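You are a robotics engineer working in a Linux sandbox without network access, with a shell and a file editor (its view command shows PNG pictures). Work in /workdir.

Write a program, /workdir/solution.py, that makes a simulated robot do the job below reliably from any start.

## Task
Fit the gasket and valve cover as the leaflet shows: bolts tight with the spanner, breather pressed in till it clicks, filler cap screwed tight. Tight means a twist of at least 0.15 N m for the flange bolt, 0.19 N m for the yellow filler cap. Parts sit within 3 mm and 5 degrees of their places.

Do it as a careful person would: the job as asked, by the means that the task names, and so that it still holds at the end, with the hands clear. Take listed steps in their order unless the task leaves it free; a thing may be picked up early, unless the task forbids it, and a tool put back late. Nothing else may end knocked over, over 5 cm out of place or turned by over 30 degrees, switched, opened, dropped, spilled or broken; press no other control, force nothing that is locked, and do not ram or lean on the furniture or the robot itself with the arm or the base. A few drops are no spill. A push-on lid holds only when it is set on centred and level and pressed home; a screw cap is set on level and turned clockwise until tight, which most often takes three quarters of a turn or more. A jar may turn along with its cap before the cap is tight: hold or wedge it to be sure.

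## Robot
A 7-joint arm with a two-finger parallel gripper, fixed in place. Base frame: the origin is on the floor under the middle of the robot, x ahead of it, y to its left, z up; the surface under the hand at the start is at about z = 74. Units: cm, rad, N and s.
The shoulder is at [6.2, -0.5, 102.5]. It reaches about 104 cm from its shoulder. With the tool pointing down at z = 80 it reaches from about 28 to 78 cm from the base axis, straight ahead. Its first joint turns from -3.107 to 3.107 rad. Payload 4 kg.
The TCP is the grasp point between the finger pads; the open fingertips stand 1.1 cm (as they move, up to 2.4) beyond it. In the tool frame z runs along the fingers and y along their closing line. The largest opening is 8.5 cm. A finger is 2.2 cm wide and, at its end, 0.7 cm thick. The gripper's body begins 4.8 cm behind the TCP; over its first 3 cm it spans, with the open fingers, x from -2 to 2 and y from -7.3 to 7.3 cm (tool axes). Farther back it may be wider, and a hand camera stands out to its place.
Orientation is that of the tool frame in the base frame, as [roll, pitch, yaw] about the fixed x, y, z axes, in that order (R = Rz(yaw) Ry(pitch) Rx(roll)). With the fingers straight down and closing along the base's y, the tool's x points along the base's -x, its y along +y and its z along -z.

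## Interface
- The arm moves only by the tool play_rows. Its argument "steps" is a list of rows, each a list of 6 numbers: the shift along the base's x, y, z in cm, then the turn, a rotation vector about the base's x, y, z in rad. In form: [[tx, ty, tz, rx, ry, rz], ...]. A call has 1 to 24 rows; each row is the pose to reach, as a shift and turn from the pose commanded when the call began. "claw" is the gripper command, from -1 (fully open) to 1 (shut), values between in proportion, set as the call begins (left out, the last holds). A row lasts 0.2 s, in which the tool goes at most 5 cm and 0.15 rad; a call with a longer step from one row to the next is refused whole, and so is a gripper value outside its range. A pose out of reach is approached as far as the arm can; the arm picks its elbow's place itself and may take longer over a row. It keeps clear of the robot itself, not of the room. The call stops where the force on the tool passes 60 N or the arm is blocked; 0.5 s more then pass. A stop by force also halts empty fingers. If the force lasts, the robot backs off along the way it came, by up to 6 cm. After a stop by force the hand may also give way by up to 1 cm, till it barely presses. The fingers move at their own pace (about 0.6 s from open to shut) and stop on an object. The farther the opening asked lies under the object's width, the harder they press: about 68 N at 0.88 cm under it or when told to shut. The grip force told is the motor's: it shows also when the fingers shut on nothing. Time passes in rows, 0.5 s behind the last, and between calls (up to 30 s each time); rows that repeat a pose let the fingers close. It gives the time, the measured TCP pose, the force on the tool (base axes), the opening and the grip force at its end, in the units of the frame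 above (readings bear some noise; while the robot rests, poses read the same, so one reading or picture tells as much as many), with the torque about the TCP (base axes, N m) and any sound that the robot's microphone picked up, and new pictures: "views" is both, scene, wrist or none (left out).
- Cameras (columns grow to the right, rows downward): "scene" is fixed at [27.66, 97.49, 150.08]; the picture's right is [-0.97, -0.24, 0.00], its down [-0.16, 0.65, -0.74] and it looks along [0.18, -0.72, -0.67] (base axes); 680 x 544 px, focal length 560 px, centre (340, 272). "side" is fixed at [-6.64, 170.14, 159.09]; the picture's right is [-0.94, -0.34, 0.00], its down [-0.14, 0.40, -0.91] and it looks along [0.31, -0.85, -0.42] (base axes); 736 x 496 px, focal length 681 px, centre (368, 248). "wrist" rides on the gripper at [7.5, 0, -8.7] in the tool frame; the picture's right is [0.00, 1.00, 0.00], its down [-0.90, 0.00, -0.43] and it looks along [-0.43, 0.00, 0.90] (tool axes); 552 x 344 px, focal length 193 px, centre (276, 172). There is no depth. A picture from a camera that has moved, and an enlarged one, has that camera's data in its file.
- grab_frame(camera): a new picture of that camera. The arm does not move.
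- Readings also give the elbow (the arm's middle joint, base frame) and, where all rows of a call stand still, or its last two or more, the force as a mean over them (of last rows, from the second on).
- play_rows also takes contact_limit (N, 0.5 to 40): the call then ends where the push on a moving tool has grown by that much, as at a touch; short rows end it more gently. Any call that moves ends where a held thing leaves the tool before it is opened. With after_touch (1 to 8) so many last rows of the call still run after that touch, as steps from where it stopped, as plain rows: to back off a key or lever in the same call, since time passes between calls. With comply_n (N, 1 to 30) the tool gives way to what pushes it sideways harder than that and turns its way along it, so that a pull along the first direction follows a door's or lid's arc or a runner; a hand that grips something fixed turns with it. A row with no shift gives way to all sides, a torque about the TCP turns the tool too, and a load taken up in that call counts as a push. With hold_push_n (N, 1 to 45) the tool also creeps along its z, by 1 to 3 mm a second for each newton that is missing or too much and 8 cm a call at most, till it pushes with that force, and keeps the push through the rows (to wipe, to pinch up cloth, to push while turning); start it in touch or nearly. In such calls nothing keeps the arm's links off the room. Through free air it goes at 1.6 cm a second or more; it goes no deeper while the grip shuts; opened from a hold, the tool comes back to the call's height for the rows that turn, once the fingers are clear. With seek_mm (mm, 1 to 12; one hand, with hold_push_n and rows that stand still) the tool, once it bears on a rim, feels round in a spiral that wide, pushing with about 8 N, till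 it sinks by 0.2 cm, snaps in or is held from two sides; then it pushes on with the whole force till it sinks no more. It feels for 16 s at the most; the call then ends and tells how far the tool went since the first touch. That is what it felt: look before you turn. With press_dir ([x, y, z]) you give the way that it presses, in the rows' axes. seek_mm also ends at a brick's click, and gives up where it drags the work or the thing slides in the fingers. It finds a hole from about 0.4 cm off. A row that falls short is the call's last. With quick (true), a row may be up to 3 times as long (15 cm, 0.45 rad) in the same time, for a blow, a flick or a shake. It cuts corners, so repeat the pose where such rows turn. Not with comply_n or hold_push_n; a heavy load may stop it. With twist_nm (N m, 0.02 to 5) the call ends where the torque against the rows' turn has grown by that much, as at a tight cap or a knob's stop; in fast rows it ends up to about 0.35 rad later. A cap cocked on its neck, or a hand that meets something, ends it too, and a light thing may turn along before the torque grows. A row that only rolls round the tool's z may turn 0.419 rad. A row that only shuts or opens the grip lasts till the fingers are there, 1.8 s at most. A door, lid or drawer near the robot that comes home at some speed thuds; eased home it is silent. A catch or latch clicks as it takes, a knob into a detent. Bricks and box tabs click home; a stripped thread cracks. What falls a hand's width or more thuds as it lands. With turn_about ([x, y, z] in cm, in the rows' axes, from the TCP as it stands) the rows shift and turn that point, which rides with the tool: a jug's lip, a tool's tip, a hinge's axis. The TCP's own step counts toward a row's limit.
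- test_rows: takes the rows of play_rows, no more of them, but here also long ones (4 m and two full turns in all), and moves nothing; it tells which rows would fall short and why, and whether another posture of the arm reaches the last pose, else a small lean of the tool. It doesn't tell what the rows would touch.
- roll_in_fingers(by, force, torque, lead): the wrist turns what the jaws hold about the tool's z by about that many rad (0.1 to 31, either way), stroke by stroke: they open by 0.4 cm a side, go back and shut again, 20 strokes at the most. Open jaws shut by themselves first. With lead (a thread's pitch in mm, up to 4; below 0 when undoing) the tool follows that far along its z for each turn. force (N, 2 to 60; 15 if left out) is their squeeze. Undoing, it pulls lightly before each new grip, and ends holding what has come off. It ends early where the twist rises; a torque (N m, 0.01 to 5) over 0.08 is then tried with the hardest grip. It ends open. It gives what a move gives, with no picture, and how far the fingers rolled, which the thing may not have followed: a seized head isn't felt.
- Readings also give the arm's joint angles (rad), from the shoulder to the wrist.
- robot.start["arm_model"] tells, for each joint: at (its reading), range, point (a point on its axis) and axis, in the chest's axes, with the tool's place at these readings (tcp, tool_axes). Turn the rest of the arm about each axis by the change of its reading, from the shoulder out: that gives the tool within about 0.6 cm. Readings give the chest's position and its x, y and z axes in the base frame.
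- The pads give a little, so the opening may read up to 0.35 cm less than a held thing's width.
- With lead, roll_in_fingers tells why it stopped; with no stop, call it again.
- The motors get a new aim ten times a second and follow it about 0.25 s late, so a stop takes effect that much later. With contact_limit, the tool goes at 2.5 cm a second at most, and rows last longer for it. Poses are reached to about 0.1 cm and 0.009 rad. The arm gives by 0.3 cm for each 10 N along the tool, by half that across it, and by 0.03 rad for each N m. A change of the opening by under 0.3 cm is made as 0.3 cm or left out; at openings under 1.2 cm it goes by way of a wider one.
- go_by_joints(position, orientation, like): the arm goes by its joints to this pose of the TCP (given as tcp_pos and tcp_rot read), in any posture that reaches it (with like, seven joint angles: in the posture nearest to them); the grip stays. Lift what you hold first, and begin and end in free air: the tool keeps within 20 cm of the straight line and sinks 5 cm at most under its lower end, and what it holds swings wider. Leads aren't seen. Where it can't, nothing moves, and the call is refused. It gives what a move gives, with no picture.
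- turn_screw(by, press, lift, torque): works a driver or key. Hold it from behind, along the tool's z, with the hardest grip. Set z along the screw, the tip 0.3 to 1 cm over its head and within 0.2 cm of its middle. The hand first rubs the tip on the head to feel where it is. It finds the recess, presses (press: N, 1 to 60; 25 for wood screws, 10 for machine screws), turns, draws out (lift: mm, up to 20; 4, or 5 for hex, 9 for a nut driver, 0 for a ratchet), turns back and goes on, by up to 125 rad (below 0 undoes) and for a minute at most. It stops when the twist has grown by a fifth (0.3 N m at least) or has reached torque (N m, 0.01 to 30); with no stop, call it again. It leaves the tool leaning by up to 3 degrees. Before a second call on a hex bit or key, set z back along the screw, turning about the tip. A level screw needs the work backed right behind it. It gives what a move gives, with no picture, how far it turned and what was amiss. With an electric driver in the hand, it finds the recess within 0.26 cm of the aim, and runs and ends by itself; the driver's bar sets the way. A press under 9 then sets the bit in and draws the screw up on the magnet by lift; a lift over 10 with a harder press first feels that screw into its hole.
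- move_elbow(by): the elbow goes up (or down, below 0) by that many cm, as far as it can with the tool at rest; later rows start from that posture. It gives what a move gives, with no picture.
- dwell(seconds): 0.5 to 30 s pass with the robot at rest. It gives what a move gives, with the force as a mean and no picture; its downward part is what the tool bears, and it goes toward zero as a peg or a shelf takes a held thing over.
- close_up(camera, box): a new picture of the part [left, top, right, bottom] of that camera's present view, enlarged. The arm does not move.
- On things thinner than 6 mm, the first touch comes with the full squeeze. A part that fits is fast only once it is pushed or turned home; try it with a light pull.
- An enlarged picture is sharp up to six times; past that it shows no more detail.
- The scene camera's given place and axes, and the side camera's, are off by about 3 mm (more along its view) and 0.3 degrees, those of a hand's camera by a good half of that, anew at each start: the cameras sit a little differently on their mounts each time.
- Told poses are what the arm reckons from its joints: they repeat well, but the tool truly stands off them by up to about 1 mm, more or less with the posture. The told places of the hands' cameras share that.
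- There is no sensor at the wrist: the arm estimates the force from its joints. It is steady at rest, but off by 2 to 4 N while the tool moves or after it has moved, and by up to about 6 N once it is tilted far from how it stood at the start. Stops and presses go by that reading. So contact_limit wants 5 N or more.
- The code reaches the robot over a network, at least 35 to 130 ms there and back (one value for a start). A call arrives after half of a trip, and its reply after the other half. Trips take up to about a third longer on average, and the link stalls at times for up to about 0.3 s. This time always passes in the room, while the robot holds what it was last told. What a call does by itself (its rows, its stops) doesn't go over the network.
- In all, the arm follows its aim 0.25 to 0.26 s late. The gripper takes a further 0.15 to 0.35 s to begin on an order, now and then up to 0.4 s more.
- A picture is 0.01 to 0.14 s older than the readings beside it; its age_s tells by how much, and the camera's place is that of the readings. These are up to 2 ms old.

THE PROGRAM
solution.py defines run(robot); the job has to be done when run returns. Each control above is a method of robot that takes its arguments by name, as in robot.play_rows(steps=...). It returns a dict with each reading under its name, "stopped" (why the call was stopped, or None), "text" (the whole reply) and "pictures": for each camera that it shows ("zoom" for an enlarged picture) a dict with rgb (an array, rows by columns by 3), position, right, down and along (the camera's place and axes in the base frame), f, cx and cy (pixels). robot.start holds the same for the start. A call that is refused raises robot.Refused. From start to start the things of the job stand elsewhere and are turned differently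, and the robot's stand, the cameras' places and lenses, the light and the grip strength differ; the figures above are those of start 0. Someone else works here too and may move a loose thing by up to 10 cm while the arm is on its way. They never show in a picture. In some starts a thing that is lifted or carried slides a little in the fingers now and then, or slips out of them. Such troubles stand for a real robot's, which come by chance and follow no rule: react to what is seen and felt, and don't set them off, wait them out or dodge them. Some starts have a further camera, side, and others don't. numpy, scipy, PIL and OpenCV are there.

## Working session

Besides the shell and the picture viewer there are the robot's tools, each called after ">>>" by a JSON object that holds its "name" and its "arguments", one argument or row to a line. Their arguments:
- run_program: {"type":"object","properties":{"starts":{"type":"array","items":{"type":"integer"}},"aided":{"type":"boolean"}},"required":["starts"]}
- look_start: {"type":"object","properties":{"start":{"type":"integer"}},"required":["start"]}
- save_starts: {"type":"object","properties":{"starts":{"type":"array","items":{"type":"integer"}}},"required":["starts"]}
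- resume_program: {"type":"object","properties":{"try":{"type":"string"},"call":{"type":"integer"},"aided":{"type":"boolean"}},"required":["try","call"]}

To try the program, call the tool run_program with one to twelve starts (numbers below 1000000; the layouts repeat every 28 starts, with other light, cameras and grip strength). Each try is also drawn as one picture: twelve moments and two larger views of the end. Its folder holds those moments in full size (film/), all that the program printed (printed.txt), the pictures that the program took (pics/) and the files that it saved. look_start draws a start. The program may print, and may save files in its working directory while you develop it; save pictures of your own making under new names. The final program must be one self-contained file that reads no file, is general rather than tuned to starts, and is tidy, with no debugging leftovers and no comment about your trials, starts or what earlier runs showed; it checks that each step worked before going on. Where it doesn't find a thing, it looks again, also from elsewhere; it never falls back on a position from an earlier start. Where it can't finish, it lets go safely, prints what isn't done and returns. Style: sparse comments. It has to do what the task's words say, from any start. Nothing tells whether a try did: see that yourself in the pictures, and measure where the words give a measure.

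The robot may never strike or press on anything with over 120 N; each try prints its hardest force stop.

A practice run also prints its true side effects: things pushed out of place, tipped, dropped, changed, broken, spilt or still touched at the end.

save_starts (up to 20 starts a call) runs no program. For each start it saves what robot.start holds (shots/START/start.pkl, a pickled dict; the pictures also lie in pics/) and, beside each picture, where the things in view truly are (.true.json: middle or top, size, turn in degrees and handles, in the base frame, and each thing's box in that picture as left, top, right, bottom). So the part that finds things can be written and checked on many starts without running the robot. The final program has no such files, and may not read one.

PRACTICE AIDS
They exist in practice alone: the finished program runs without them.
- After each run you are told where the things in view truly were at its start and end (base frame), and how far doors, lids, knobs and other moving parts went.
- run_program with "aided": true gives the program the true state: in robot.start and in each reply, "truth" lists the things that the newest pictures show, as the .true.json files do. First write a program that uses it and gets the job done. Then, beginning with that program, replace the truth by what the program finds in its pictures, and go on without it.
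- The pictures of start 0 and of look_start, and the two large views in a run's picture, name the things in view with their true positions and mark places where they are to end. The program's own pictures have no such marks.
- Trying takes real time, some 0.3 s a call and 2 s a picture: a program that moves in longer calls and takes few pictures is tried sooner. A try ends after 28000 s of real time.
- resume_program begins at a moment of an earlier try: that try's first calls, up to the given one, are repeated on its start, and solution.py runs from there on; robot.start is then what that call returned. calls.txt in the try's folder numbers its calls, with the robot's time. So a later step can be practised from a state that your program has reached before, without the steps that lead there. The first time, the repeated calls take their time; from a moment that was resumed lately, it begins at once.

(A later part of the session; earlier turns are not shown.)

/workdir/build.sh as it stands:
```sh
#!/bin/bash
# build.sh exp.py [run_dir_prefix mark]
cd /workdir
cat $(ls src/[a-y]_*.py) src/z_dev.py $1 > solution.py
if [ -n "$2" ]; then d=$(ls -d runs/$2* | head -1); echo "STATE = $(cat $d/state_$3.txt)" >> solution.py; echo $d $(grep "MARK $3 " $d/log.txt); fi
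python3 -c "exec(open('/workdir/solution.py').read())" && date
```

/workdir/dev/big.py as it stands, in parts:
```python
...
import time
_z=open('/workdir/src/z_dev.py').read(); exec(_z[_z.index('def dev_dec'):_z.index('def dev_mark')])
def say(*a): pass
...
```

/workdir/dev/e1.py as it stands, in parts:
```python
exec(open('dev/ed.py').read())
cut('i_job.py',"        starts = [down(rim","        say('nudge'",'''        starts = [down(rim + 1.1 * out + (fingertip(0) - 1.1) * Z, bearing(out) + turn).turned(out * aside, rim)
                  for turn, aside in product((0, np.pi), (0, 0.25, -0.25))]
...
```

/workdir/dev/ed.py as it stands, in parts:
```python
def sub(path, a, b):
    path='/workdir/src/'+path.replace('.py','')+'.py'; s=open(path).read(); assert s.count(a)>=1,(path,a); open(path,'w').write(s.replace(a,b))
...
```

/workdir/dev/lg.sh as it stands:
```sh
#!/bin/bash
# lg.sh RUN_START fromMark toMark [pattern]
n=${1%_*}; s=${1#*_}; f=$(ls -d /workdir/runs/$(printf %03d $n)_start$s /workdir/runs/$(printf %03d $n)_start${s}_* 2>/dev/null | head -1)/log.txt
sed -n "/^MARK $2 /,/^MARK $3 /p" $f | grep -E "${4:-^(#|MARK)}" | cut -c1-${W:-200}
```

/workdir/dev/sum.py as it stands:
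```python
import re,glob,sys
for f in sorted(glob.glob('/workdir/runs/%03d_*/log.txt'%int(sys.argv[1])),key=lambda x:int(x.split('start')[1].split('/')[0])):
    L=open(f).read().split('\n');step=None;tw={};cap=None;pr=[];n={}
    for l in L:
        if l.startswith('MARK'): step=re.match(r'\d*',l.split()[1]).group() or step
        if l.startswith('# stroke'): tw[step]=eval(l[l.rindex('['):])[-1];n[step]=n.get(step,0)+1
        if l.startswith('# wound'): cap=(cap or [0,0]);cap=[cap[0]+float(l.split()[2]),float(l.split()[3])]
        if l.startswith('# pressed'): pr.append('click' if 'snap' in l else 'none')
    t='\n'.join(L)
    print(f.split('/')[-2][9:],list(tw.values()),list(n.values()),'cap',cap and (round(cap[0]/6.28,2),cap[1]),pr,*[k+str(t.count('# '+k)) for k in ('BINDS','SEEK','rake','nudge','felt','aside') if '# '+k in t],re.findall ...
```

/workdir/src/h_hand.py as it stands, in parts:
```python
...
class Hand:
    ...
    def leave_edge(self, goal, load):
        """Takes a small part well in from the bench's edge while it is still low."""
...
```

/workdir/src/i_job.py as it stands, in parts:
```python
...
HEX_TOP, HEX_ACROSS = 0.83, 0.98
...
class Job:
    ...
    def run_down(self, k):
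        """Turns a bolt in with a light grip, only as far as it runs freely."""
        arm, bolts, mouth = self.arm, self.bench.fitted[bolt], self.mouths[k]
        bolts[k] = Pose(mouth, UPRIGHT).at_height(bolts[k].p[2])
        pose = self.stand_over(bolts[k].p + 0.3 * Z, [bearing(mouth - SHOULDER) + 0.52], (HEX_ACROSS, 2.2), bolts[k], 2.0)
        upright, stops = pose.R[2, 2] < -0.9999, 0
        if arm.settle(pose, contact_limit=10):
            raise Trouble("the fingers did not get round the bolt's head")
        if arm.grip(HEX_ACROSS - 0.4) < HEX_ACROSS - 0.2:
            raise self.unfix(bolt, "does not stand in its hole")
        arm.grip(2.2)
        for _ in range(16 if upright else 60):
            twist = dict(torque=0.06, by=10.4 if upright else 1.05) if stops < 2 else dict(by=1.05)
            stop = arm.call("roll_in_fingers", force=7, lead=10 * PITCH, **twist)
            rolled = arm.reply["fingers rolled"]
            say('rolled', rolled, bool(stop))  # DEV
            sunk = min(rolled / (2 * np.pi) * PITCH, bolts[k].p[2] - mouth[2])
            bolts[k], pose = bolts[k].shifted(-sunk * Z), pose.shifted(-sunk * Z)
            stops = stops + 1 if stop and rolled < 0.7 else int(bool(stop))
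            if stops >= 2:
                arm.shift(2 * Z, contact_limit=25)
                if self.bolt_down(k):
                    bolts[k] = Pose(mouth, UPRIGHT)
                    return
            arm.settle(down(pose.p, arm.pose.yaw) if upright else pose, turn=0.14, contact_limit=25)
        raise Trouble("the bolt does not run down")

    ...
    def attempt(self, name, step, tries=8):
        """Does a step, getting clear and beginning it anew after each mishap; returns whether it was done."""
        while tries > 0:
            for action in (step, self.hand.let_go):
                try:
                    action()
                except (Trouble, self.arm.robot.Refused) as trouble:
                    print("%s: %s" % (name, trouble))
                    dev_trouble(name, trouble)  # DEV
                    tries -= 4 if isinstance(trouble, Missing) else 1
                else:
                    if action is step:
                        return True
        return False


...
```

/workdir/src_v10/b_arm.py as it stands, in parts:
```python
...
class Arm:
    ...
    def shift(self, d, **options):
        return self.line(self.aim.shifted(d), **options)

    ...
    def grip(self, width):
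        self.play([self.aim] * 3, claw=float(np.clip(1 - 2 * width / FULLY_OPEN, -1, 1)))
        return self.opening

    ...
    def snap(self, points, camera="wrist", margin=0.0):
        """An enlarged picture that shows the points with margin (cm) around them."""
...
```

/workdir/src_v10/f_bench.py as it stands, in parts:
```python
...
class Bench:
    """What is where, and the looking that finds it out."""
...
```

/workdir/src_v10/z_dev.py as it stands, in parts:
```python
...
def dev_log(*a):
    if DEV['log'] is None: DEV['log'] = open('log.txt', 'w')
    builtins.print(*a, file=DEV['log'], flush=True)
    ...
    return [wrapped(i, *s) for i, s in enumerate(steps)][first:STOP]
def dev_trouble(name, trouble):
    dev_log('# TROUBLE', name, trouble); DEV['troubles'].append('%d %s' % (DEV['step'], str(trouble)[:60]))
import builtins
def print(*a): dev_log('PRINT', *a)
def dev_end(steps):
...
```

```bash
cd /workdir && cat > exp/leaf.py <<'EOF'

_survey = Bench.survey
def _s(self):
    _survey(self)
    L = self.leaflet
    for a, b in ((-1, 0), (0, 1)):
        self.arm.snap(L([[0, 21 * a, 0], [0, 21 * b, 0], [12.7, 21 * a, 27.7], [12.7, 21 * b, 27.7]]), 'scene')
Bench.survey = _s
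EOF
./build.sh exp/leaf.py
```

```text
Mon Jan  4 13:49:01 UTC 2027
```

>>> {"name": "run_program", "arguments": {
  "starts": [131,132,133,134,135,136,137,138,139,140,141,142]
}}

```text
start 131: the program ran to its end; ended at 2288 s after 862 calls; force stops 0; side effects: none; picture: runs/049_start131/film.png
truly, at the start (base frame, cm): cork gasket middle [71.0, -25.5, 75.5], turned -90.0 degrees; small valve cover middle [78.6, 43.8, 76.7], turned 52.0 degrees; flange bolt middle [57.3, 29.8, 74.7], turned -45.0 degrees; flange bolt middle [71.5, 23.5, 74.5], turned -55.0 degrees; flange bolt middle [56.4, -7.8, 74.5], turned 147.0 degrees; flange bolt middle [62.5, 0.5, 74.9], turned -171.0 degrees; breather valve middle [55.4, 41.1, 74.9], turned -21.0 degrees; yellow filler cap middle [50.1, 18.0, 75.7], turned 169.0 degrees
truly, at the end (base frame, cm): cork gasket middle [72.0, 5.1, 81.9], turned -90.0 degrees; small valve cover middle [72.1, 4.9, 84.8], turned -90.0 degrees; flange bolt middle [65.6, 14.5, 83.8], turned 24.0 degrees; flange bolt middle [65.6, -4.5, 83.8], turned -1.0 degrees; flange bolt middle [78.4, -0.5, 83.8], turned 79.0 degrees; flange bolt middle [78.4, 10.5, 83.8], turned -110.0 degrees; breather valve middle [72.0, -3.6, 87.2], turned 180.0 degrees; yellow filler cap middle [72.1, 13.1, 87.3], turned 0.0 degrees; combination spanner middle [54.5, -22.0, 75.8], turned -90.0 degrees
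DONE

start 132: the program ran to its end; ended at 1830 s after 658 calls; force stops 0; side effects: none; picture: runs/049_start132/film.png
truly, at the start (base frame, cm): cork gasket middle [56.0, -5.5, 75.5], turned -90.0 degrees; small valve cover middle [56.9, 57.5, 76.7], turned 62.0 degrees; flange bolt middle [44.2, 6.6, 74.5], turned 142.0 degrees; flange bolt middle [35.3, 9.7, 74.5], turned -83.0 degrees; flange bolt middle [45.7, 13.0, 74.5], turned 172.0 degrees; flange bolt middle [44.0, 19.3, 74.5], turned 129.0 degrees; breather valve middle [37.1, 62.9, 74.9], turned -149.0 degrees; yellow filler cap middle [37.8, 54.4, 75.7], turned -161.0 degrees; combination spanner middle [39.5, -2.0, 75.8], turned -90.0 degrees
truly, at the end (base frame, cm): cork gasket middle [56.9, 25.0, 81.9], turned -90.0 degrees; small valve cover middle [57.1, 25.0, 84.8], turned -90.0 degrees; flange bolt middle [50.6, 34.5, 83.8], turned -16.0 degrees; flange bolt middle [50.6, 15.5, 83.8], turned 38.0 degrees; flange bolt middle [63.4, 19.5, 83.8], turned 60.0 degrees; flange bolt middle [63.4, 30.5, 83.8], turned -166.0 degrees; breather valve middle [57.1, 16.5, 87.2], turned -90.0 degrees; yellow filler cap middle [57.1, 33.2, 87.3], turned 0.0 degrees; combination spanner middle [39.5, -2.1, 75.8], turned -90.0 degrees
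DONE

start 133: the program ran to its end; ended at 1908 s after 654 calls; force stops 0; side effects: none; picture: runs/049_start133/film.png
truly, at the start (base frame, cm): cork gasket middle [57.6, 28.7, 75.5], turned -45.0 degrees; small valve cover middle [9.7, 79.3, 76.7], turned -37.0 degrees; flange bolt middle [32.8, 70.8, 74.5], turned 154.0 degrees; flange bolt middle [8.3, 59.3, 74.5], turned 144.0 degrees; flange bolt middle [37.8, 31.5, 74.5], turned -55.0 degrees; flange bolt middle [16.8, 52.5, 74.5], turned 131.0 degrees; breather valve middle [19.0, 59.7, 74.9], turned 113.0 degrees; yellow filler cap middle [1.0, 63.5, 75.7], turned 91.0 degrees; combination spanner middle [43.5, 19.4, 75.8], turned -45.0 degrees
truly, at the end (base frame, cm): cork gasket middle [36.7, 50.9, 81.9], turned -45.0 degrees; small valve cover middle [36.7, 51.0, 84.8], turned -45.0 degrees; flange bolt middle [37.4, 59.3, 83.8], turned -7.0 degrees; flange bolt middle [38.9, 39.7, 83.8], turned 119.0 degrees; flange bolt middle [25.5, 53.1, 83.8], turned -2.0 degrees; flange bolt middle [45.2, 51.6, 83.8], turned 104.0 degrees; breather valve middle [42.7, 44.9, 87.2], turned -67.0 degrees; yellow filler cap middle [30.9, 56.8, 87.3], turned 0.0 degrees; combination spanner middle [43.4, 19.5, 75.8], turned -45.0 degrees
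DONE

start 134: the program ran to its end; ended at 2451 s after 943 calls; force stops 0; side effects: none; picture: runs/049_start134/film.png
truly, at the start (base frame, cm): cork gasket middle [71.0, -25.5, 75.5], turned -90.0 degrees; small valve cover middle [72.1, 34.7, 76.7], turned 84.0 degrees; flange bolt middle [59.5, 21.1, 74.5], turned 179.0 degrees; flange bolt middle [54.7, 15.6, 74.9], turned 110.0 degrees; flange bolt middle [59.6, 12.8, 74.5], turned 178.0 degrees; flange bolt middle [59.7, 0.8, 74.5], turned 138.0 degrees; breather valve middle [48.9, 0.1, 74.9], turned -152.0 degrees; yellow filler cap middle [56.1, 38.5, 75.7], turned -7.0 degrees
truly, at the end (base frame, cm): cork gasket middle [72.0, 5.0, 81.9], turned -90.0 degrees; small valve cover middle [72.0, 5.0, 84.8], turned -90.0 degrees; flange bolt middle [65.6, -4.5, 83.8], turned 25.0 degrees; flange bolt middle [65.6, 14.5, 83.8], turned 33.0 degrees; flange bolt middle [78.4, -0.5, 83.8], turned 89.0 degrees; flange bolt middle [78.4, 10.5, 83.8], turned -49.0 degrees; breather valve middle [72.0, -3.5, 87.2], turned -105.0 degrees; yellow filler cap middle [72.1, 13.2, 87.3], turned 0.0 degrees; combination spanner middle [54.5, -21.9, 75.8], turned -90.0 degrees
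DONE

start 135: the program ran to its end; ended at 2040 s after 757 calls; force stops 0; side effects: none; picture: runs/049_start135/film.png
truly, at the start (base frame, cm): cork gasket middle [66.0, -20.5, 75.5], turned -90.0 degrees; small valve cover middle [70.9, 41.1, 76.7], turned 117.0 degrees; flange bolt middle [44.2, 5.1, 74.5], turned -174.0 degrees; flange bolt middle [51.1, -3.6, 74.5], turned -127.0 degrees; flange bolt middle [50.9, 40.4, 74.5], turned -168.0 degrees; flange bolt middle [54.7, -9.8, 74.5], turned -153.0 degrees; breather valve middle [54.3, 26.2, 74.9], turned 94.0 degrees; yellow filler cap middle [49.6, 48.2, 75.7], turned -175.0 degrees; combination spanner middle [49.5, -17.0, 75.8], turned -90.0 degrees
truly, at the end (base frame, cm): cork gasket middle [67.0, 10.0, 81.9], turned -90.0 degrees; small valve cover middle [67.0, 10.0, 84.8], turned -90.0 degrees; flange bolt middle [73.4, 4.5, 83.8], turned 30.0 degrees; flange bolt middle [60.6, 19.5, 83.8], turned -36.0 degrees; flange bolt middle [60.6, 0.5, 83.8], turned 19.0 degrees; flange bolt middle [73.4, 15.5, 83.8], turned -76.0 degrees; breather valve middle [66.9, 1.5, 87.2], turned -104.0 degrees; yellow filler cap middle [67.0, 18.2, 87.3], turned -14.0 degrees; combination spanner middle [49.5, -16.9, 75.8], turned -90.0 degrees
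DONE 3 the cover is no longer where it was

start 136: the program crashed; ended at 1649 s after 562 calls; force stops 0; side effects: none; picture: runs/049_start136/film.png
truly, at the start (base frame, cm): cork gasket middle [66.0, -15.5, 75.5], turned -90.0 degrees; small valve cover middle [68.8, 48.3, 76.7], turned -75.0 degrees; flange bolt middle [46.2, 36.4, 74.5], turned -175.0 degrees; flange bolt middle [48.1, 53.7, 74.5], turned -24.0 degrees; flange bolt middle [42.3, 16.6, 74.5], turned -157.0 degrees; flange bolt middle [54.2, 0.8, 74.5], turned 166.0 degrees; breather valve middle [49.5, 29.3, 74.9], turned -3.0 degrees; yellow filler cap middle [51.8, 60.3, 75.7], turned 170.0 degrees; combination spanner middle [49.5, -12.0, 75.8], turned -90.0 degrees
truly, at the end (base frame, cm): cork gasket middle [67.0, 15.0, 81.9], turned -90.0 degrees; small valve cover middle [67.0, 15.0, 84.8], turned -90.0 degrees; flange bolt middle [73.4, 20.5, 83.8], turned -68.0 degrees; flange bolt middle [60.6, 24.5, 83.8], turned -17.0 degrees; flange bolt middle [73.4, 9.5, 83.8], turned 68.0 degrees; flange bolt middle [60.6, 5.5, 83.8], turned 82.0 degrees; breather valve middle [46.9, 29.6, 75.0], turned -44.0 degrees; yellow filler cap middle [51.8, 60.3, 75.7], turned 170.0 degrees; combination spanner middle [49.3, -12.0, 75.8], turned -90.0 degrees; leaflet middle [95.2, 15.2, 87.3], turned -85.0 degrees
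Traceback (most recent call last):
  File "solution.py", line 1950, in hover
    self.leave_edge(goal, load)
    ~~~~~~~~~~~~~~~^^^^^^^^^^^^
  File "solution.py", line 1971, in leave_edge
    self.check()
    ~~~~~~~~~~^^
  File "solution.py", line 1884, in check
    raise Trouble("the %s slipped out of the fingers" % part.name)
<run_path>.Trouble: the breather slipped out of the fingers

During handling of the above exception, another exception occurred:

Traceback (most recent call last):
  File "solution.py", line 2568, in run
    if halted or not job.attempt(name, step):
                     ~~~~~~~~~~~^^^^^^^^^^^^
  File "solution.py", line 2550, in attempt
    action()
    ~~~~~~^^
  File "solution.py", line 2679, in f
    dev_mark(job, str(i) + DEV['again']); step()
                                          ~~~~^^
  File "solution.py", line 2452, in fit_breather
    self.insert_breather()
    ~~~~~~~~~~~~~~~~~~~~^^
  File "solution.py", line 2435, in insert_breather
    goal = hand.carry(goals, rise=3.0)
  File "solution.py", line 1936, in carry
    goal = self.hover(goals, room, rise)
  File "solution.py", line 1953, in hover
    self.check()
    ~~~~~~~~~~^^
  File "solution.py", line 1883, in check
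    self.part, self.bench.lost[part] = None, self.thing(part.shape.middle)
                                                        ^^^^^^^^^^
AttributeError: 'NoneType' object has no attribute 'shape'

start 137: the program ran to its end; ended at 1900 s after 682 calls; force stops 0; side effects: none; picture: runs/049_start137/film.png
truly, at the start (base frame, cm): cork gasket middle [61.0, -15.5, 75.5], turned -90.0 degrees; small valve cover middle [67.3, 44.2, 76.7], turned 79.0 degrees; flange bolt middle [50.2, 7.8, 74.5], turned 100.0 degrees; flange bolt middle [48.0, 13.3, 74.5], turned 178.0 degrees; flange bolt middle [40.6, 1.8, 74.5], turned -158.0 degrees; flange bolt middle [45.9, 27.7, 74.5], turned -143.0 degrees; breather valve middle [41.3, 42.8, 74.9], turned -21.0 degrees; yellow filler cap middle [49.4, 43.7, 75.7], turned 70.0 degrees; combination spanner middle [44.5, -12.0, 75.8], turned -90.0 degrees
truly, at the end (base frame, cm): cork gasket middle [62.0, 15.0, 81.9], turned -90.0 degrees; small valve cover middle [62.0, 15.0, 84.8], turned -90.0 degrees; flange bolt middle [68.4, 9.5, 83.8], turned 79.0 degrees; flange bolt middle [55.6, 5.5, 83.8], turned -61.0 degrees; flange bolt middle [55.6, 24.5, 83.8], turned -32.0 degrees; flange bolt middle [68.4, 20.5, 83.8], turned 114.0 degrees; breather valve middle [61.9, 6.4, 87.2], turned -90.0 degrees; yellow filler cap middle [62.0, 23.2, 87.3], turned 60.0 degrees; combination spanner middle [44.5, -12.1, 75.8], turned -90.0 degrees
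DONE

start 138: the program ran to its end; ended at 1709 s after 575 calls; force stops 0; side effects: none; picture: runs/049_start138/film.png
truly, at the start (base frame, cm): cork gasket middle [61.0, -15.5, 75.5], turned -90.0 degrees; small valve cover middle [62.0, 52.1, 76.7], turned 82.0 degrees; flange bolt middle [44.7, 25.1, 74.7], turned 145.0 degrees; flange bolt middle [59.8, 35.5, 74.5], turned 62.0 degrees; flange bolt middle [49.7, 16.1, 74.5], turned 144.0 degrees; flange bolt middle [48.6, 31.7, 74.5], turned -29.0 degrees; breather valve middle [38.2, 25.9, 74.9], turned -103.0 degrees; yellow filler cap middle [43.7, 53.1, 75.7], turned -77.0 degrees; combination spanner middle [44.5, -12.0, 75.8], turned -90.0 degrees
truly, at the end (base frame, cm): cork gasket middle [62.0, 15.0, 81.9], turned -90.0 degrees; small valve cover middle [62.0, 15.0, 84.8], turned -90.0 degrees; flange bolt middle [55.6, 24.5, 83.8], turned -5.0 degrees; flange bolt middle [55.6, 5.5, 83.8], turned -18.0 degrees; flange bolt middle [68.4, 20.5, 83.8], turned -33.0 degrees; flange bolt middle [68.4, 9.5, 83.8], turned 105.0 degrees; breather valve middle [62.0, 6.4, 87.3], turned -90.0 degrees; yellow filler cap middle [62.0, 23.2, 87.3], turned 0.0 degrees; combination spanner middle [44.6, -12.1, 75.8], turned -90.0 degrees
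DONE

start 139: the program ran to its end; ended at 2116 s after 785 calls; force stops 0; side effects: none; picture: runs/049_start139/film.png
truly, at the start (base frame, cm): cork gasket middle [56.0, -20.5, 75.5], turned -90.0 degrees; small valve cover middle [60.6, 41.5, 76.7], turned -94.0 degrees; flange bolt middle [42.4, -3.5, 74.5], turned -20.0 degrees; flange bolt middle [51.8, -5.7, 74.5], turned -85.0 degrees; flange bolt middle [45.0, 12.6, 74.5], turned -169.0 degrees; flange bolt middle [44.9, -5.3, 74.5], turned -118.0 degrees; breather valve middle [40.8, 24.4, 74.9], turned -90.0 degrees; yellow filler cap middle [46.7, 36.3, 75.7], turned -13.0 degrees; combination spanner middle [39.5, -17.0, 75.8], turned -90.0 degrees
truly, at the end (base frame, cm): cork gasket middle [57.0, 9.9, 81.9], turned -90.0 degrees; small valve cover middle [56.9, 10.0, 84.8], turned -90.0 degrees; flange bolt middle [50.6, 19.5, 83.8], turned -60.0 degrees; flange bolt middle [63.4, 15.5, 83.8], turned -115.0 degrees; flange bolt middle [50.6, 0.5, 83.8], turned 44.0 degrees; flange bolt middle [63.4, 4.5, 83.8], turned 64.0 degrees; breather valve middle [56.9, 1.5, 87.2], turned -90.0 degrees; yellow filler cap middle [56.9, 18.2, 87.3], turned 29.0 degrees; combination spanner middle [39.6, -17.2, 75.8], turned -90.0 degrees
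DONE 2 the gasket slipped out of the fingers; 4 the bolt was not gripped; 7 the bolt does not run down; 14 the filler cap slipped out of the fingers

start 140: the program ran to its end; ended at 1777 s after 612 calls; force stops 0; side effects: none; picture: runs/049_start140/film.png
truly, at the start (base frame, cm): cork gasket middle [61.0, -15.5, 75.5], turned -90.0 degrees; small valve cover middle [69.2, 46.9, 76.7], turned -96.0 degrees; flange bolt middle [38.5, 38.8, 74.5], turned 159.0 degrees; flange bolt middle [53.8, 51.8, 74.5], turned -82.0 degrees; flange bolt middle [37.3, 21.7, 74.5], turned -129.0 degrees; flange bolt middle [52.2, 36.6, 74.5], turned 111.0 degrees; breather valve middle [43.6, 3.3, 75.0], turned -87.0 degrees; yellow filler cap middle [51.6, 61.7, 75.7], turned 63.0 degrees
truly, at the end (base frame, cm): cork gasket middle [61.9, 15.0, 81.9], turned -90.0 degrees; small valve cover middle [61.9, 15.0, 84.8], turned -90.0 degrees; flange bolt middle [55.6, 24.5, 83.8], turned -56.0 degrees; flange bolt middle [55.6, 5.5, 83.8], turned -77.0 degrees; flange bolt middle [68.4, 9.5, 83.8], turned 67.0 degrees; flange bolt middle [68.4, 20.5, 83.8], turned 97.0 degrees; breather valve middle [61.9, 6.5, 87.2], turned -89.0 degrees; yellow filler cap middle [61.9, 23.2, 87.3], turned -150.0 degrees; combination spanner middle [44.6, -12.0, 75.8], turned -90.0 degrees
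DONE

start 141: the program ran to its end; ended at 1811 s after 659 calls; force stops 0; side effects: none; picture: runs/049_start141/film.png
truly, at the start (base frame, cm): cork gasket middle [61.0, -10.5, 75.5], turned -90.0 degrees; small valve cover middle [58.2, 62.7, 76.7], turned 112.0 degrees; flange bolt middle [40.2, 59.4, 74.5], turned -169.0 degrees; flange bolt middle [48.3, 22.1, 74.5], turned -128.0 degrees; flange bolt middle [39.6, 4.6, 74.5], turned -102.0 degrees; flange bolt middle [51.8, 29.9, 74.9], turned -179.0 degrees; breather valve middle [45.5, 35.6, 74.9], turned -65.0 degrees; yellow filler cap middle [56.5, 41.7, 75.7], turned -95.0 degrees; combination spanner middle [44.5, -7.0, 75.8], turned -90.0 degrees
truly, at the end (base frame, cm): cork gasket middle [62.0, 20.0, 81.9], turned -90.0 degrees; small valve cover middle [62.0, 19.9, 84.8], turned -90.0 degrees; flange bolt middle [55.6, 29.5, 83.8], turned 4.0 degrees; flange bolt middle [68.4, 25.5, 83.8], turned 99.0 degrees; flange bolt middle [68.4, 14.5, 83.8], turned 104.0 degrees; flange bolt middle [55.6, 10.5, 83.8], turned 87.0 degrees; breather valve middle [62.0, 11.4, 87.2], turned -89.0 degrees; yellow filler cap middle [62.1, 28.1, 87.3], turned 0.0 degrees; combination spanner middle [44.5, -7.1, 75.8], turned -90.0 degrees
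DONE

start 142: the program ran to its end; ended at 1837 s after 657 calls; force stops 0; side effects: none; picture: runs/049_start142/film.png
truly, at the start (base frame, cm): cork gasket middle [66.0, -25.5, 75.5], turned -90.0 degrees; small valve cover middle [71.0, 34.9, 76.7], turned 72.0 degrees; flange bolt middle [47.6, 30.6, 74.5], turned 86.0 degrees; flange bolt middle [43.7, -7.1, 74.5], turned -90.0 degrees; flange bolt middle [54.9, 0.4, 74.5], turned -138.0 degrees; flange bolt middle [53.1, 18.1, 74.5], turned -165.0 degrees; breather valve middle [44.5, 22.6, 74.9], turned -76.0 degrees; yellow filler cap middle [49.7, 50.1, 75.7], turned 68.0 degrees
truly, at the end (base frame, cm): cork gasket middle [67.0, 5.0, 81.9], turned -90.0 degrees; small valve cover middle [66.9, 4.9, 84.8], turned -90.0 degrees; flange bolt middle [73.4, -0.5, 83.8], turned -83.0 degrees; flange bolt middle [60.6, -4.5, 83.8], turned -57.0 degrees; flange bolt middle [73.4, 10.5, 83.8], turned -90.0 degrees; flange bolt middle [60.6, 14.5, 83.8], turned -61.0 degrees; breather valve middle [67.0, -3.6, 87.2], turned -105.0 degrees; yellow filler cap middle [66.9, 13.1, 87.3], turned 0.0 degrees; combination spanner middle [49.5, -22.2, 75.8], turned -90.0 degrees
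DONE 14 the filler cap slipped out of the fingers
```

```bash
cd /workdir; python3 dev/sum.py 49; grep -h "inwards" runs/049_start13[12]/log.txt | tr '\n' ' '; grep "PIC.*scene" runs/049_start131/log.txt
```

```text
131 [0.85, 0.6, 0.93, 0.82] [3, 3, 4, 3] cap (1.5, 0.77) ['click'] felt1 aside1 83
132 [0.76, 0.64, 0.69, 0.75] [3, 2, 3, 3] cap (1.5, 1.18) ['click'] aside2 82
133 [0.59, 0.89, 0.77, 0.77] [3, 2, 3, 3] cap (1.5, 0.99) ['click'] aside1 81
134 [0.72, 1.01, 1.17, 0.76] [2, 3, 3, 4] cap (1.5, 0.92) ['click'] BINDS2 felt1 aside4 101
135 [0.62, 0.82, 0.77, 0.84] [3, 3, 3, 4] cap (1.54, 0.71) ['click'] felt3 aside2 114
136 [0.73, 0.78, 0.61, 0.77] [2, 2, 3, 3] cap None [] felt1 aside1 74
137 [0.8, 0.73, 0.65, 0.88] [3, 3, 3, 3] cap (1.5, 1.05) ['click'] aside3 77
138 [1.09, 0.77, 0.62, 0.63] [2, 3, 2, 2] cap (1.5, 0.93) ['click'] felt1 67
139 [0.78, 0.58, 0.66, 0.78] [3, 2, 3, 3] cap (1.51, 0.61) ['click'] aside2 95
140 [0.78, 0.83, 0.81, 0.74] [3, 3, 3, 3] cap (1.5, 1.07) ['click'] 68
141 [0.57, 0.94, 0.75, 0.87] [2, 3, 3, 3] cap (1.5, 0.87) ['click'] aside2 81
142 [0.66, 0.89, 0.66, 1.05] [3, 3, 3, 3] cap (1.5, 0.84) ['click'] 76
# inwards 5 [-13.39, 25.78, 4.63] # inwards 6 [-15.85, -14.55, 4.64] # inwards 0 [0.28, 19.95, 4.66] # inwards 0 [-10.93, -3.43, 4.73] # inwards 0 [-8.7, 24.95, 4.65] # inwards 7 [-15.61, 35.54, 4.88] # inwards 8 [-18.93, 12.47, 4.0] # inwards 5 [-13.23, -20.03, 4.69] # inwards 0 [-10.34, -10.47, 4.62] # inwards 0 [-2.43, -46.18, 4.64] # inwards 11 [-23.27, -14.78, 4.66] # inwards 1 [-14.15, -6.88, 4.65] # inwards 0 [-2.44, -47.93, 4.65] # inwards 1 [-20.88, 37.3, 4.91] # inwards 4 [-14.5, 34.2, 4.02] PIC 1 scene ['find_head', 'f', 'attempt', 'run']
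PIC 20 scene ['_s', 'f', 'attempt', 'run']
PIC 21 scene ['_s', 'f', 'attempt', 'run']
```

```bash
cd /workdir && cat > /tmp/e8.py <<'EOF'
exec(open('dev/ed.py').read())
sub('h_hand.py', """        try:
            self.leave_edge(goal, load)
""", """        self.leave_edge(goal, load)
        try:
""")
sub('i_job.py', "except (Trouble, self.arm.robot.Refused) as trouble:", "except Exception as trouble:")
sub('z_dev.py', """def dev_trouble(name, trouble):
""", """def dev_trouble(name, trouble):
    if not isinstance(trouble, Trouble):
        import traceback; dev_log(traceback.format_exc()); trouble = 'BUG ' + repr(trouble)
""")
EOF
python3 /tmp/e8.py; W=200 dev/lg.sh 49_139 7 8 | tail -52 | cut -c1-150 | awk '{printf "%s | ", $0}'; python3 dev/pv.py 49_131 20-21 L3 -raw
```

```text
MARK 7 330 put in bolt 4 cpu 74 | # measure bolt 1 0.95 0.0 bol? | # measure bolt 2 0.86 0.0 bol? | # rest 0.08 True bol? | # grasp bolt 323 2.28 2.62 <[-1.06, 0.0, 1.85] [0.0, 143.3, -0.0]> | # hover <[-0.04, -0.03, -0.0] [0.0, 0.0, -0.0]> 0.94 | # inwards 0 [-3.63, -16.72, 4.68] | # sight 0.9 | # follow <[0.01, -0.02, 0.01] [3.5, 0.3, -1.5]> bol? | # aim bol? [0.02, -0.0, 0.37] | # drop [-0.01, 0.02, 0.66] | # 357 1210.0 play {'contact_limit': 6} [63.69, 13.67, 87.8] [3.098, -0.927, 1.867] F [0.8, 0.6, 4.1] T [0.0, 0.0, 0.05] o 1.32 82.4 stopped in row 4:  | # over 0.0 [0.26, 0.78, 0.0, 1.13, 0.0, 1.23, 0.52] | # rolled 10.4 False | # rolled 7.94 True | # rolled 7.68 True | # rolled 0.0 True | # down? 0.14 0.36 0.98 | # rolled 0.0 True | # down? 0.14 0.38 0.98 | # rolled 0.0 True | # down? 0.14 0.33 0.98 | # rolled 0.0 True | # down? 0.14 0.33 0.98 | # rolled 0.0 True | # down? 0.14 0.33 0.98 | # rolled 0.0 True | # down? 0.14 0.31 0.96 | # rolled 0.0 True | # down? 0.14 0.33 0.98 | # rolled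 0.0 True | # down? 0.14 0.35 1.0 | # rolled 0.0 True | # down? 0.14 0.33 0.96 | # rolled 0.0 True | # down? 0.14 0.35 1.0 | # rolled 0.0 True | # down? 0.14 0.3 1.0 | # rolled 0.0 True | # down? 0.14 0.3 0.98 | # rolled 0.0 True | # down? 0.14 0.29 0.98 | # TROUBLE put in bolt 4 the bolt does not run down | MARK 7r 458 put in bolt 4 cpu 78 | # over 0.0 [0.26, 0.79, 0.0, 1.14, 0.0, 1.22, 0.52] | # rolled 9.53 True | # rolled 0.02 True | MARK 8 468 tighten bolt 1 cpu 78 | 
```

View /workdir/dev/v.png

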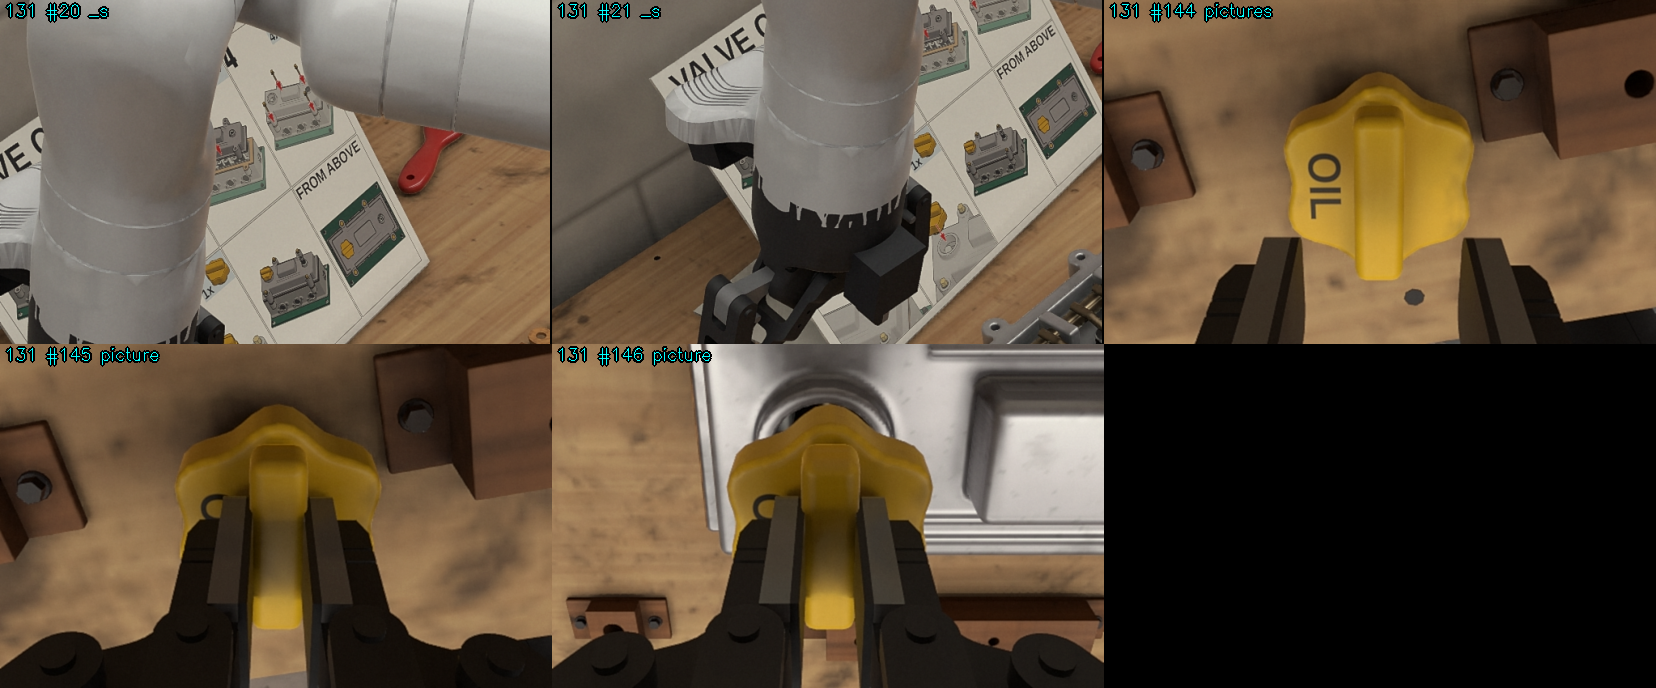

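```bash
cd /workdir && W=330 dev/lg.sh 49_139 7 8 "^[0-9]" | sed 's/\[.mean force[^]]*\].\]//; s/ q \[.*//' | awk '$1>=362 && $1<=384 || $1>=458 && $1<=468'
```

```text
362 1218.0 play {} [64.28, 11.3, 95.54] [3.098, -0.927, 1.867] F [0.4, 0.0, 1.0] T [0.19, 0.04, -0.21] o 2.2 0.1   lift/go
363 1223.4 go_b {} [63.2, 15.46, 95.77] [3.14, 0.0, 0.782] F [0.6, -0.5, 1.0] T [0.16, -0.05, -0.22] o 2.2 0.1   swing/go
364 1224.6 play {} [63.24, 15.45, 90.76] [3.141, 0.0, 0.782] F [0.1, -0.4, 0.4] T [0.26, -0.12, -0.12] o 2.2 0.0   go/go
365 1226.2 play {'contact_limit': 10} [63.23, 15.45, 88.69] [3.141, 0.002, 0.782] F [1.5, -2.1, 4.3] T [0.3, 0.09, -0.12] o 2.2 0.0   settle/run_down
366 1228.3 play {'claw': 0.86} [63.29, 15.4, 88.7] [3.14, 0.0, 0.78] F [2.5, -3.0, 4.1] T [0.21, -0.03, -0.15] o 1.17 47.1   grip/run_down
367 1229.9 play {'claw': 0.48} [63.22, 15.48, 88.73] [3.14, 0.0, 0.78] F [1.1, -1.7, 2.5] T [0.32, 0.06, -0.2] o 2.16 0.1   grip/run_down
368 1275.8 roll {'force': 7, 'lead': 1.0, 'torque': 0.06, 'by': 10.4} [63.4, 15.48, 88.61] [-3.14, 0.002, -0.188] F [0.2, 0.2, 1.7] T [-0.05, -0.06, -0.22] o 1.61 0.1  ['mean force: [0.2, 0.16, 1.52]', 'fingers rolled: 10.402', 'strokes: 5'] run_down/fit_bolt
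369 1276.8 play {'contact_limit': 25} [63.26, 15.36, 88.6] [-3.14, 0.002, -0.188] F [0.8, 0.1, 1.3] T [0.03, 0.05, -0.17] o 1.61 0.0   settle/run_down
370 1277.8 play {} [63.18, 15.44, 88.61] [-3.14, 0.002, -0.188] F [0.7, -0.7, 1.4] T [0.14, 0.02, -0.16] o 1.61 0.0   settle/run_down
371 1321.3 roll {'force': 7, 'lead': 1.0, 'torque': 0.06, 'by': 10.4} [63.4, 15.39, 88.91] [-3.138, 0.007, -0.906] F [0.7, -0.3, 1.7] T [0.13, 0.02, -0.17] o 0.0 65.1 the grip shut on nothing ['mean force: [0.75, -0.25, 1.77]', 'fingers rolled: 7.941', 'strokes: 4', 'stopped: the grip shut on nothing'] run_down/fit_bolt
372 1322.3 play {'contact_limit': 25} [63.38, 15.41, 88.91] [-3.135, -0.004, -0.907] F [0.5, -1.1, 7.6] T [0.13, 0.06, -0.18] o 0.0 71.3   settle/run_down
373 1323.3 play {} [63.37, 15.41, 88.91] [-3.131, -0.007, -0.908] F [2.8, -1.2, 10.1] T [0.15, 0.03, -0.16] o 0.0 71.8   settle/run_down
374 1324.3 play {} [63.35, 15.41, 88.9] [-3.127, -0.009, -0.908] F [4.0, -1.5, 12.6] T [0.21, -0.02, -0.14] o 0.0 71.7   settle/run_down
375 1385.0 roll {'force': 7, 'lead': 1.0, 'torque': 0.06, 'by': 10.4} [63.32, 15.62, 88.81] [3.129, 0.007, 2.927] F [1.4, 0.4, 3.4] T [-0.15, 0.13, -0.14] o 0.0 64.5 the grip shut on nothing ['mean force: [0.21, -0.27, 6.01]', 'fingers rolled: 7.679', 'strokes: 3', 'stopped: the grip shut on nothing'] run_down/fit_bolt
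376 1386.0 play {'contact_limit': 25} [63.33, 15.64, 88.8] [3.136, 0.005, 2.928] F [1.5, 2.5, 9.1] T [-0.03, 0.17, -0.11] o 0.0 72.0   settle/run_down
377 1387.0 play {} [63.31, 15.61, 88.79] [3.131, 0.007, 2.929] F [3.0, 4.5, 11.0] T [0.0, 0.16, -0.11] o 0.0 64.6   settle/run_down
378 1388.0 play {} [63.29, 15.59, 88.8] [3.128, 0.012, 2.93] F [5.5, 6.2, 12.7] T [0.03, 0.12, -0.11] o 0.0 65.8   settle/run_down
379 1390.1 roll {'force': 7, 'lead': 1.0, 'torque': 0.06, 'by': 10.4} [63.21, 15.49, 88.79] [3.14, 0.0, 2.927] F [2.0, 1.2, 1.6] T [-0.1, 0.24, -0.12] o 0.0 64.3 the jaws are shut, and hold nothing ['mean force: [2.46, 2.36, 4.54]', 'fingers rolled: 0.0', 'strokes: 0', 'stopped: the jaws are shut, and hold nothing'] run_down/fit
380 1391.8 play {'contact_limit': 25} [63.2, 15.47, 90.82] [3.14, 0.0, 2.927] F [0.5, -0.9, -0.6] T [0.21, -0.14, -0.21] o 0.0 64.9   run_down/fit_bolt
382 1393.7 play {'contact_limit': 25} [63.28, 15.43, 88.79] [3.14, 0.003, 2.927] F [-0.7, -0.6, 11.9] T [0.06, 0.17, -0.15] o 0.0 72.1   settle/run_down
383 1394.7 play {} [63.28, 15.43, 88.79] [3.14, 0.003, 2.927] F [-1.6, -1.0, 14.9] T [0.07, 0.2, -0.16] o 0.0 71.9   settle/run_down
384 1395.8 play {} [63.27, 15.43, 88.79] [3.138, 0.007, 2.927] F [-0.2, -1.2, 17.3] T [0.08, 0.16, -0.14] o 0.0 71.6   settle/run_down
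458 1492.6 play {'contact_limit': 25} [63.29, 15.4, 90.94] [-3.141, 0.0, 2.931] F [-0.1, -1.3, -1.1] T [0.29, -0.18, -0.1] o 1.21 0.1   let_go/attempt
459 1494.2 play {'claw': 0.48} [63.28, 15.39, 90.92] [-3.141, 0.0, 2.931] F [-0.1, -1.4, -1.1] T [0.32, -0.17, -0.09] o 2.2 0.1   grip/stand_over
460 1500.4 go_b {} [63.19, 15.44, 100.3] [-3.138, 0.0, 0.78] F [0.9, -0.8, 0.1] T [0.32, 0.0, -0.17] o 2.2 0.0   swing/go
461 1502.0 play {} [63.27, 15.4, 90.26] [-3.138, 0.0, 0.782] F [0.0, -1.4, 1.9] T [0.42, -0.06, -0.13] o 2.2 0.1   go/go
462 1503.6 play {'contact_limit': 10} [63.23, 15.43, 88.32] [-3.138, 0.002, 0.782] F [1.6, -0.2, 2.2] T [0.13, 0.16, -0.14] o 2.2 0.1   settle/run_down
463 1505.2 play {'claw': 0.86} [63.28, 15.39, 88.34] [3.14, 0.0, 0.78] F [3.0, -2.0, 2.0] T [0.11, 0.07, -0.16] o 1.17 46.8   grip/run_down
464 1506.9 play {'claw': 0.48} [63.21, 15.47, 88.36] [3.14, 0.0, 0.78] F [0.7, -0.7, 0.5] T [0.21, 0.03, -0.15] o 2.16 0.1   grip/run_down
465 1550.5 roll {'force': 7, 'lead': 1.0, 'torque': 0.06, 'by': 10.4} [63.33, 15.44, 88.33] [-3.13, 0.007, -1.641] F [-0.4, -0.4, 1.1] T [0.22, -0.19, -0.26] o 1.65 0.1 the twist at the wrist rose to the torque asked for ['mean force: [-0.57, -0.5, 1.06]', 'fingers rolled: 9.529', 'strokes: 5', 'stopped: the twist at the wrist r
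466 1551.5 play {'contact_limit': 25} [63.21, 15.46, 88.24] [-3.136, 0.0, -1.64] F [0.6, -0.4, 2.2] T [0.27, 0.01, -0.26] o 1.65 0.1   settle/run_down
467 1562.6 roll {'force': 7, 'lead': 1.0, 'torque': 0.06, 'by': 10.4} [63.37, 15.44, 88.23] [-3.14, -0.003, -1.677] F [1.2, 0.2, 0.7] T [0.18, 0.04, -0.06] o 1.56 0.1 the twist at the wrist rose to the torque asked for ['mean force: [1.22, 0.25, 0.76]', 'fingers rolled: 0.017', 'strokes: 2', 'stopped: the twist at the wrist rose
468 1564.2 play {'contact_limit': 25} [63.35, 15.44, 90.24] [-3.14, -0.003, -1.677] F [1.8, -0.9, -0.9] T [0.31, 0.1, -0.13] o 1.56 0.1   run_down/fit_bolt
```

```bash
cd /workdir && cat > /tmp/e9.py <<'EOF'
exec(open('dev/ed.py').read())
sub('i_job.py', """            stops = stops + 1 if stop and rolled < 0.7 else int(bool(stop))
""", """            stops = stops + 1 if stop and rolled < 0.7 else int(bool(stop))
            if arm.opening < HEX_ACROSS / 2:  # the fingers have ridden up off the head
                stops = 0
                arm.shift(Z)
                arm.grip(2.2)
""")
EOF
python3 /tmp/e9.py; grep -h " roll " runs/04[389]_*/log.txt | grep -o "'stopped: [^']*'" | sort | uniq -c; for f in runs/04[389]_*/log.txt; do grep -h " roll " $f | awk -v f=$f 'BEGIN{m=0}{gsub(/\{[^}]*\}/,""); z=$6+0; if (p && z-p>m && z-p<0.35) m=z-p; p=z} END{printf "%.2f ", m}'; done; echo; grep -h "down?" runs/04[389]_*/log.txt | grep -v "0.14 0.[23]" | head -20;  ./build.sh exp/none.py
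```

```text
      2 'stopped: the grip shut on nothing'
     13 'stopped: the jaws are shut, and hold nothing'
    288 'stopped: the twist at the wrist rose to the torque asked for'
0.34 0.32 0.12 0.08 0.32 0.26 0.17 0.11 0.33 0.29 0.06 0.08 0.04 0.10 0.34 0.11 0.35 0.24 0.32 0.32 0.34 0.29 0.34 0.10 0.33 0.28 0.33 0.32 0.03 0.35 0.03 0.34 0.35 0.10 0.30 0.32 
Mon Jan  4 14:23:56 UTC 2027
```

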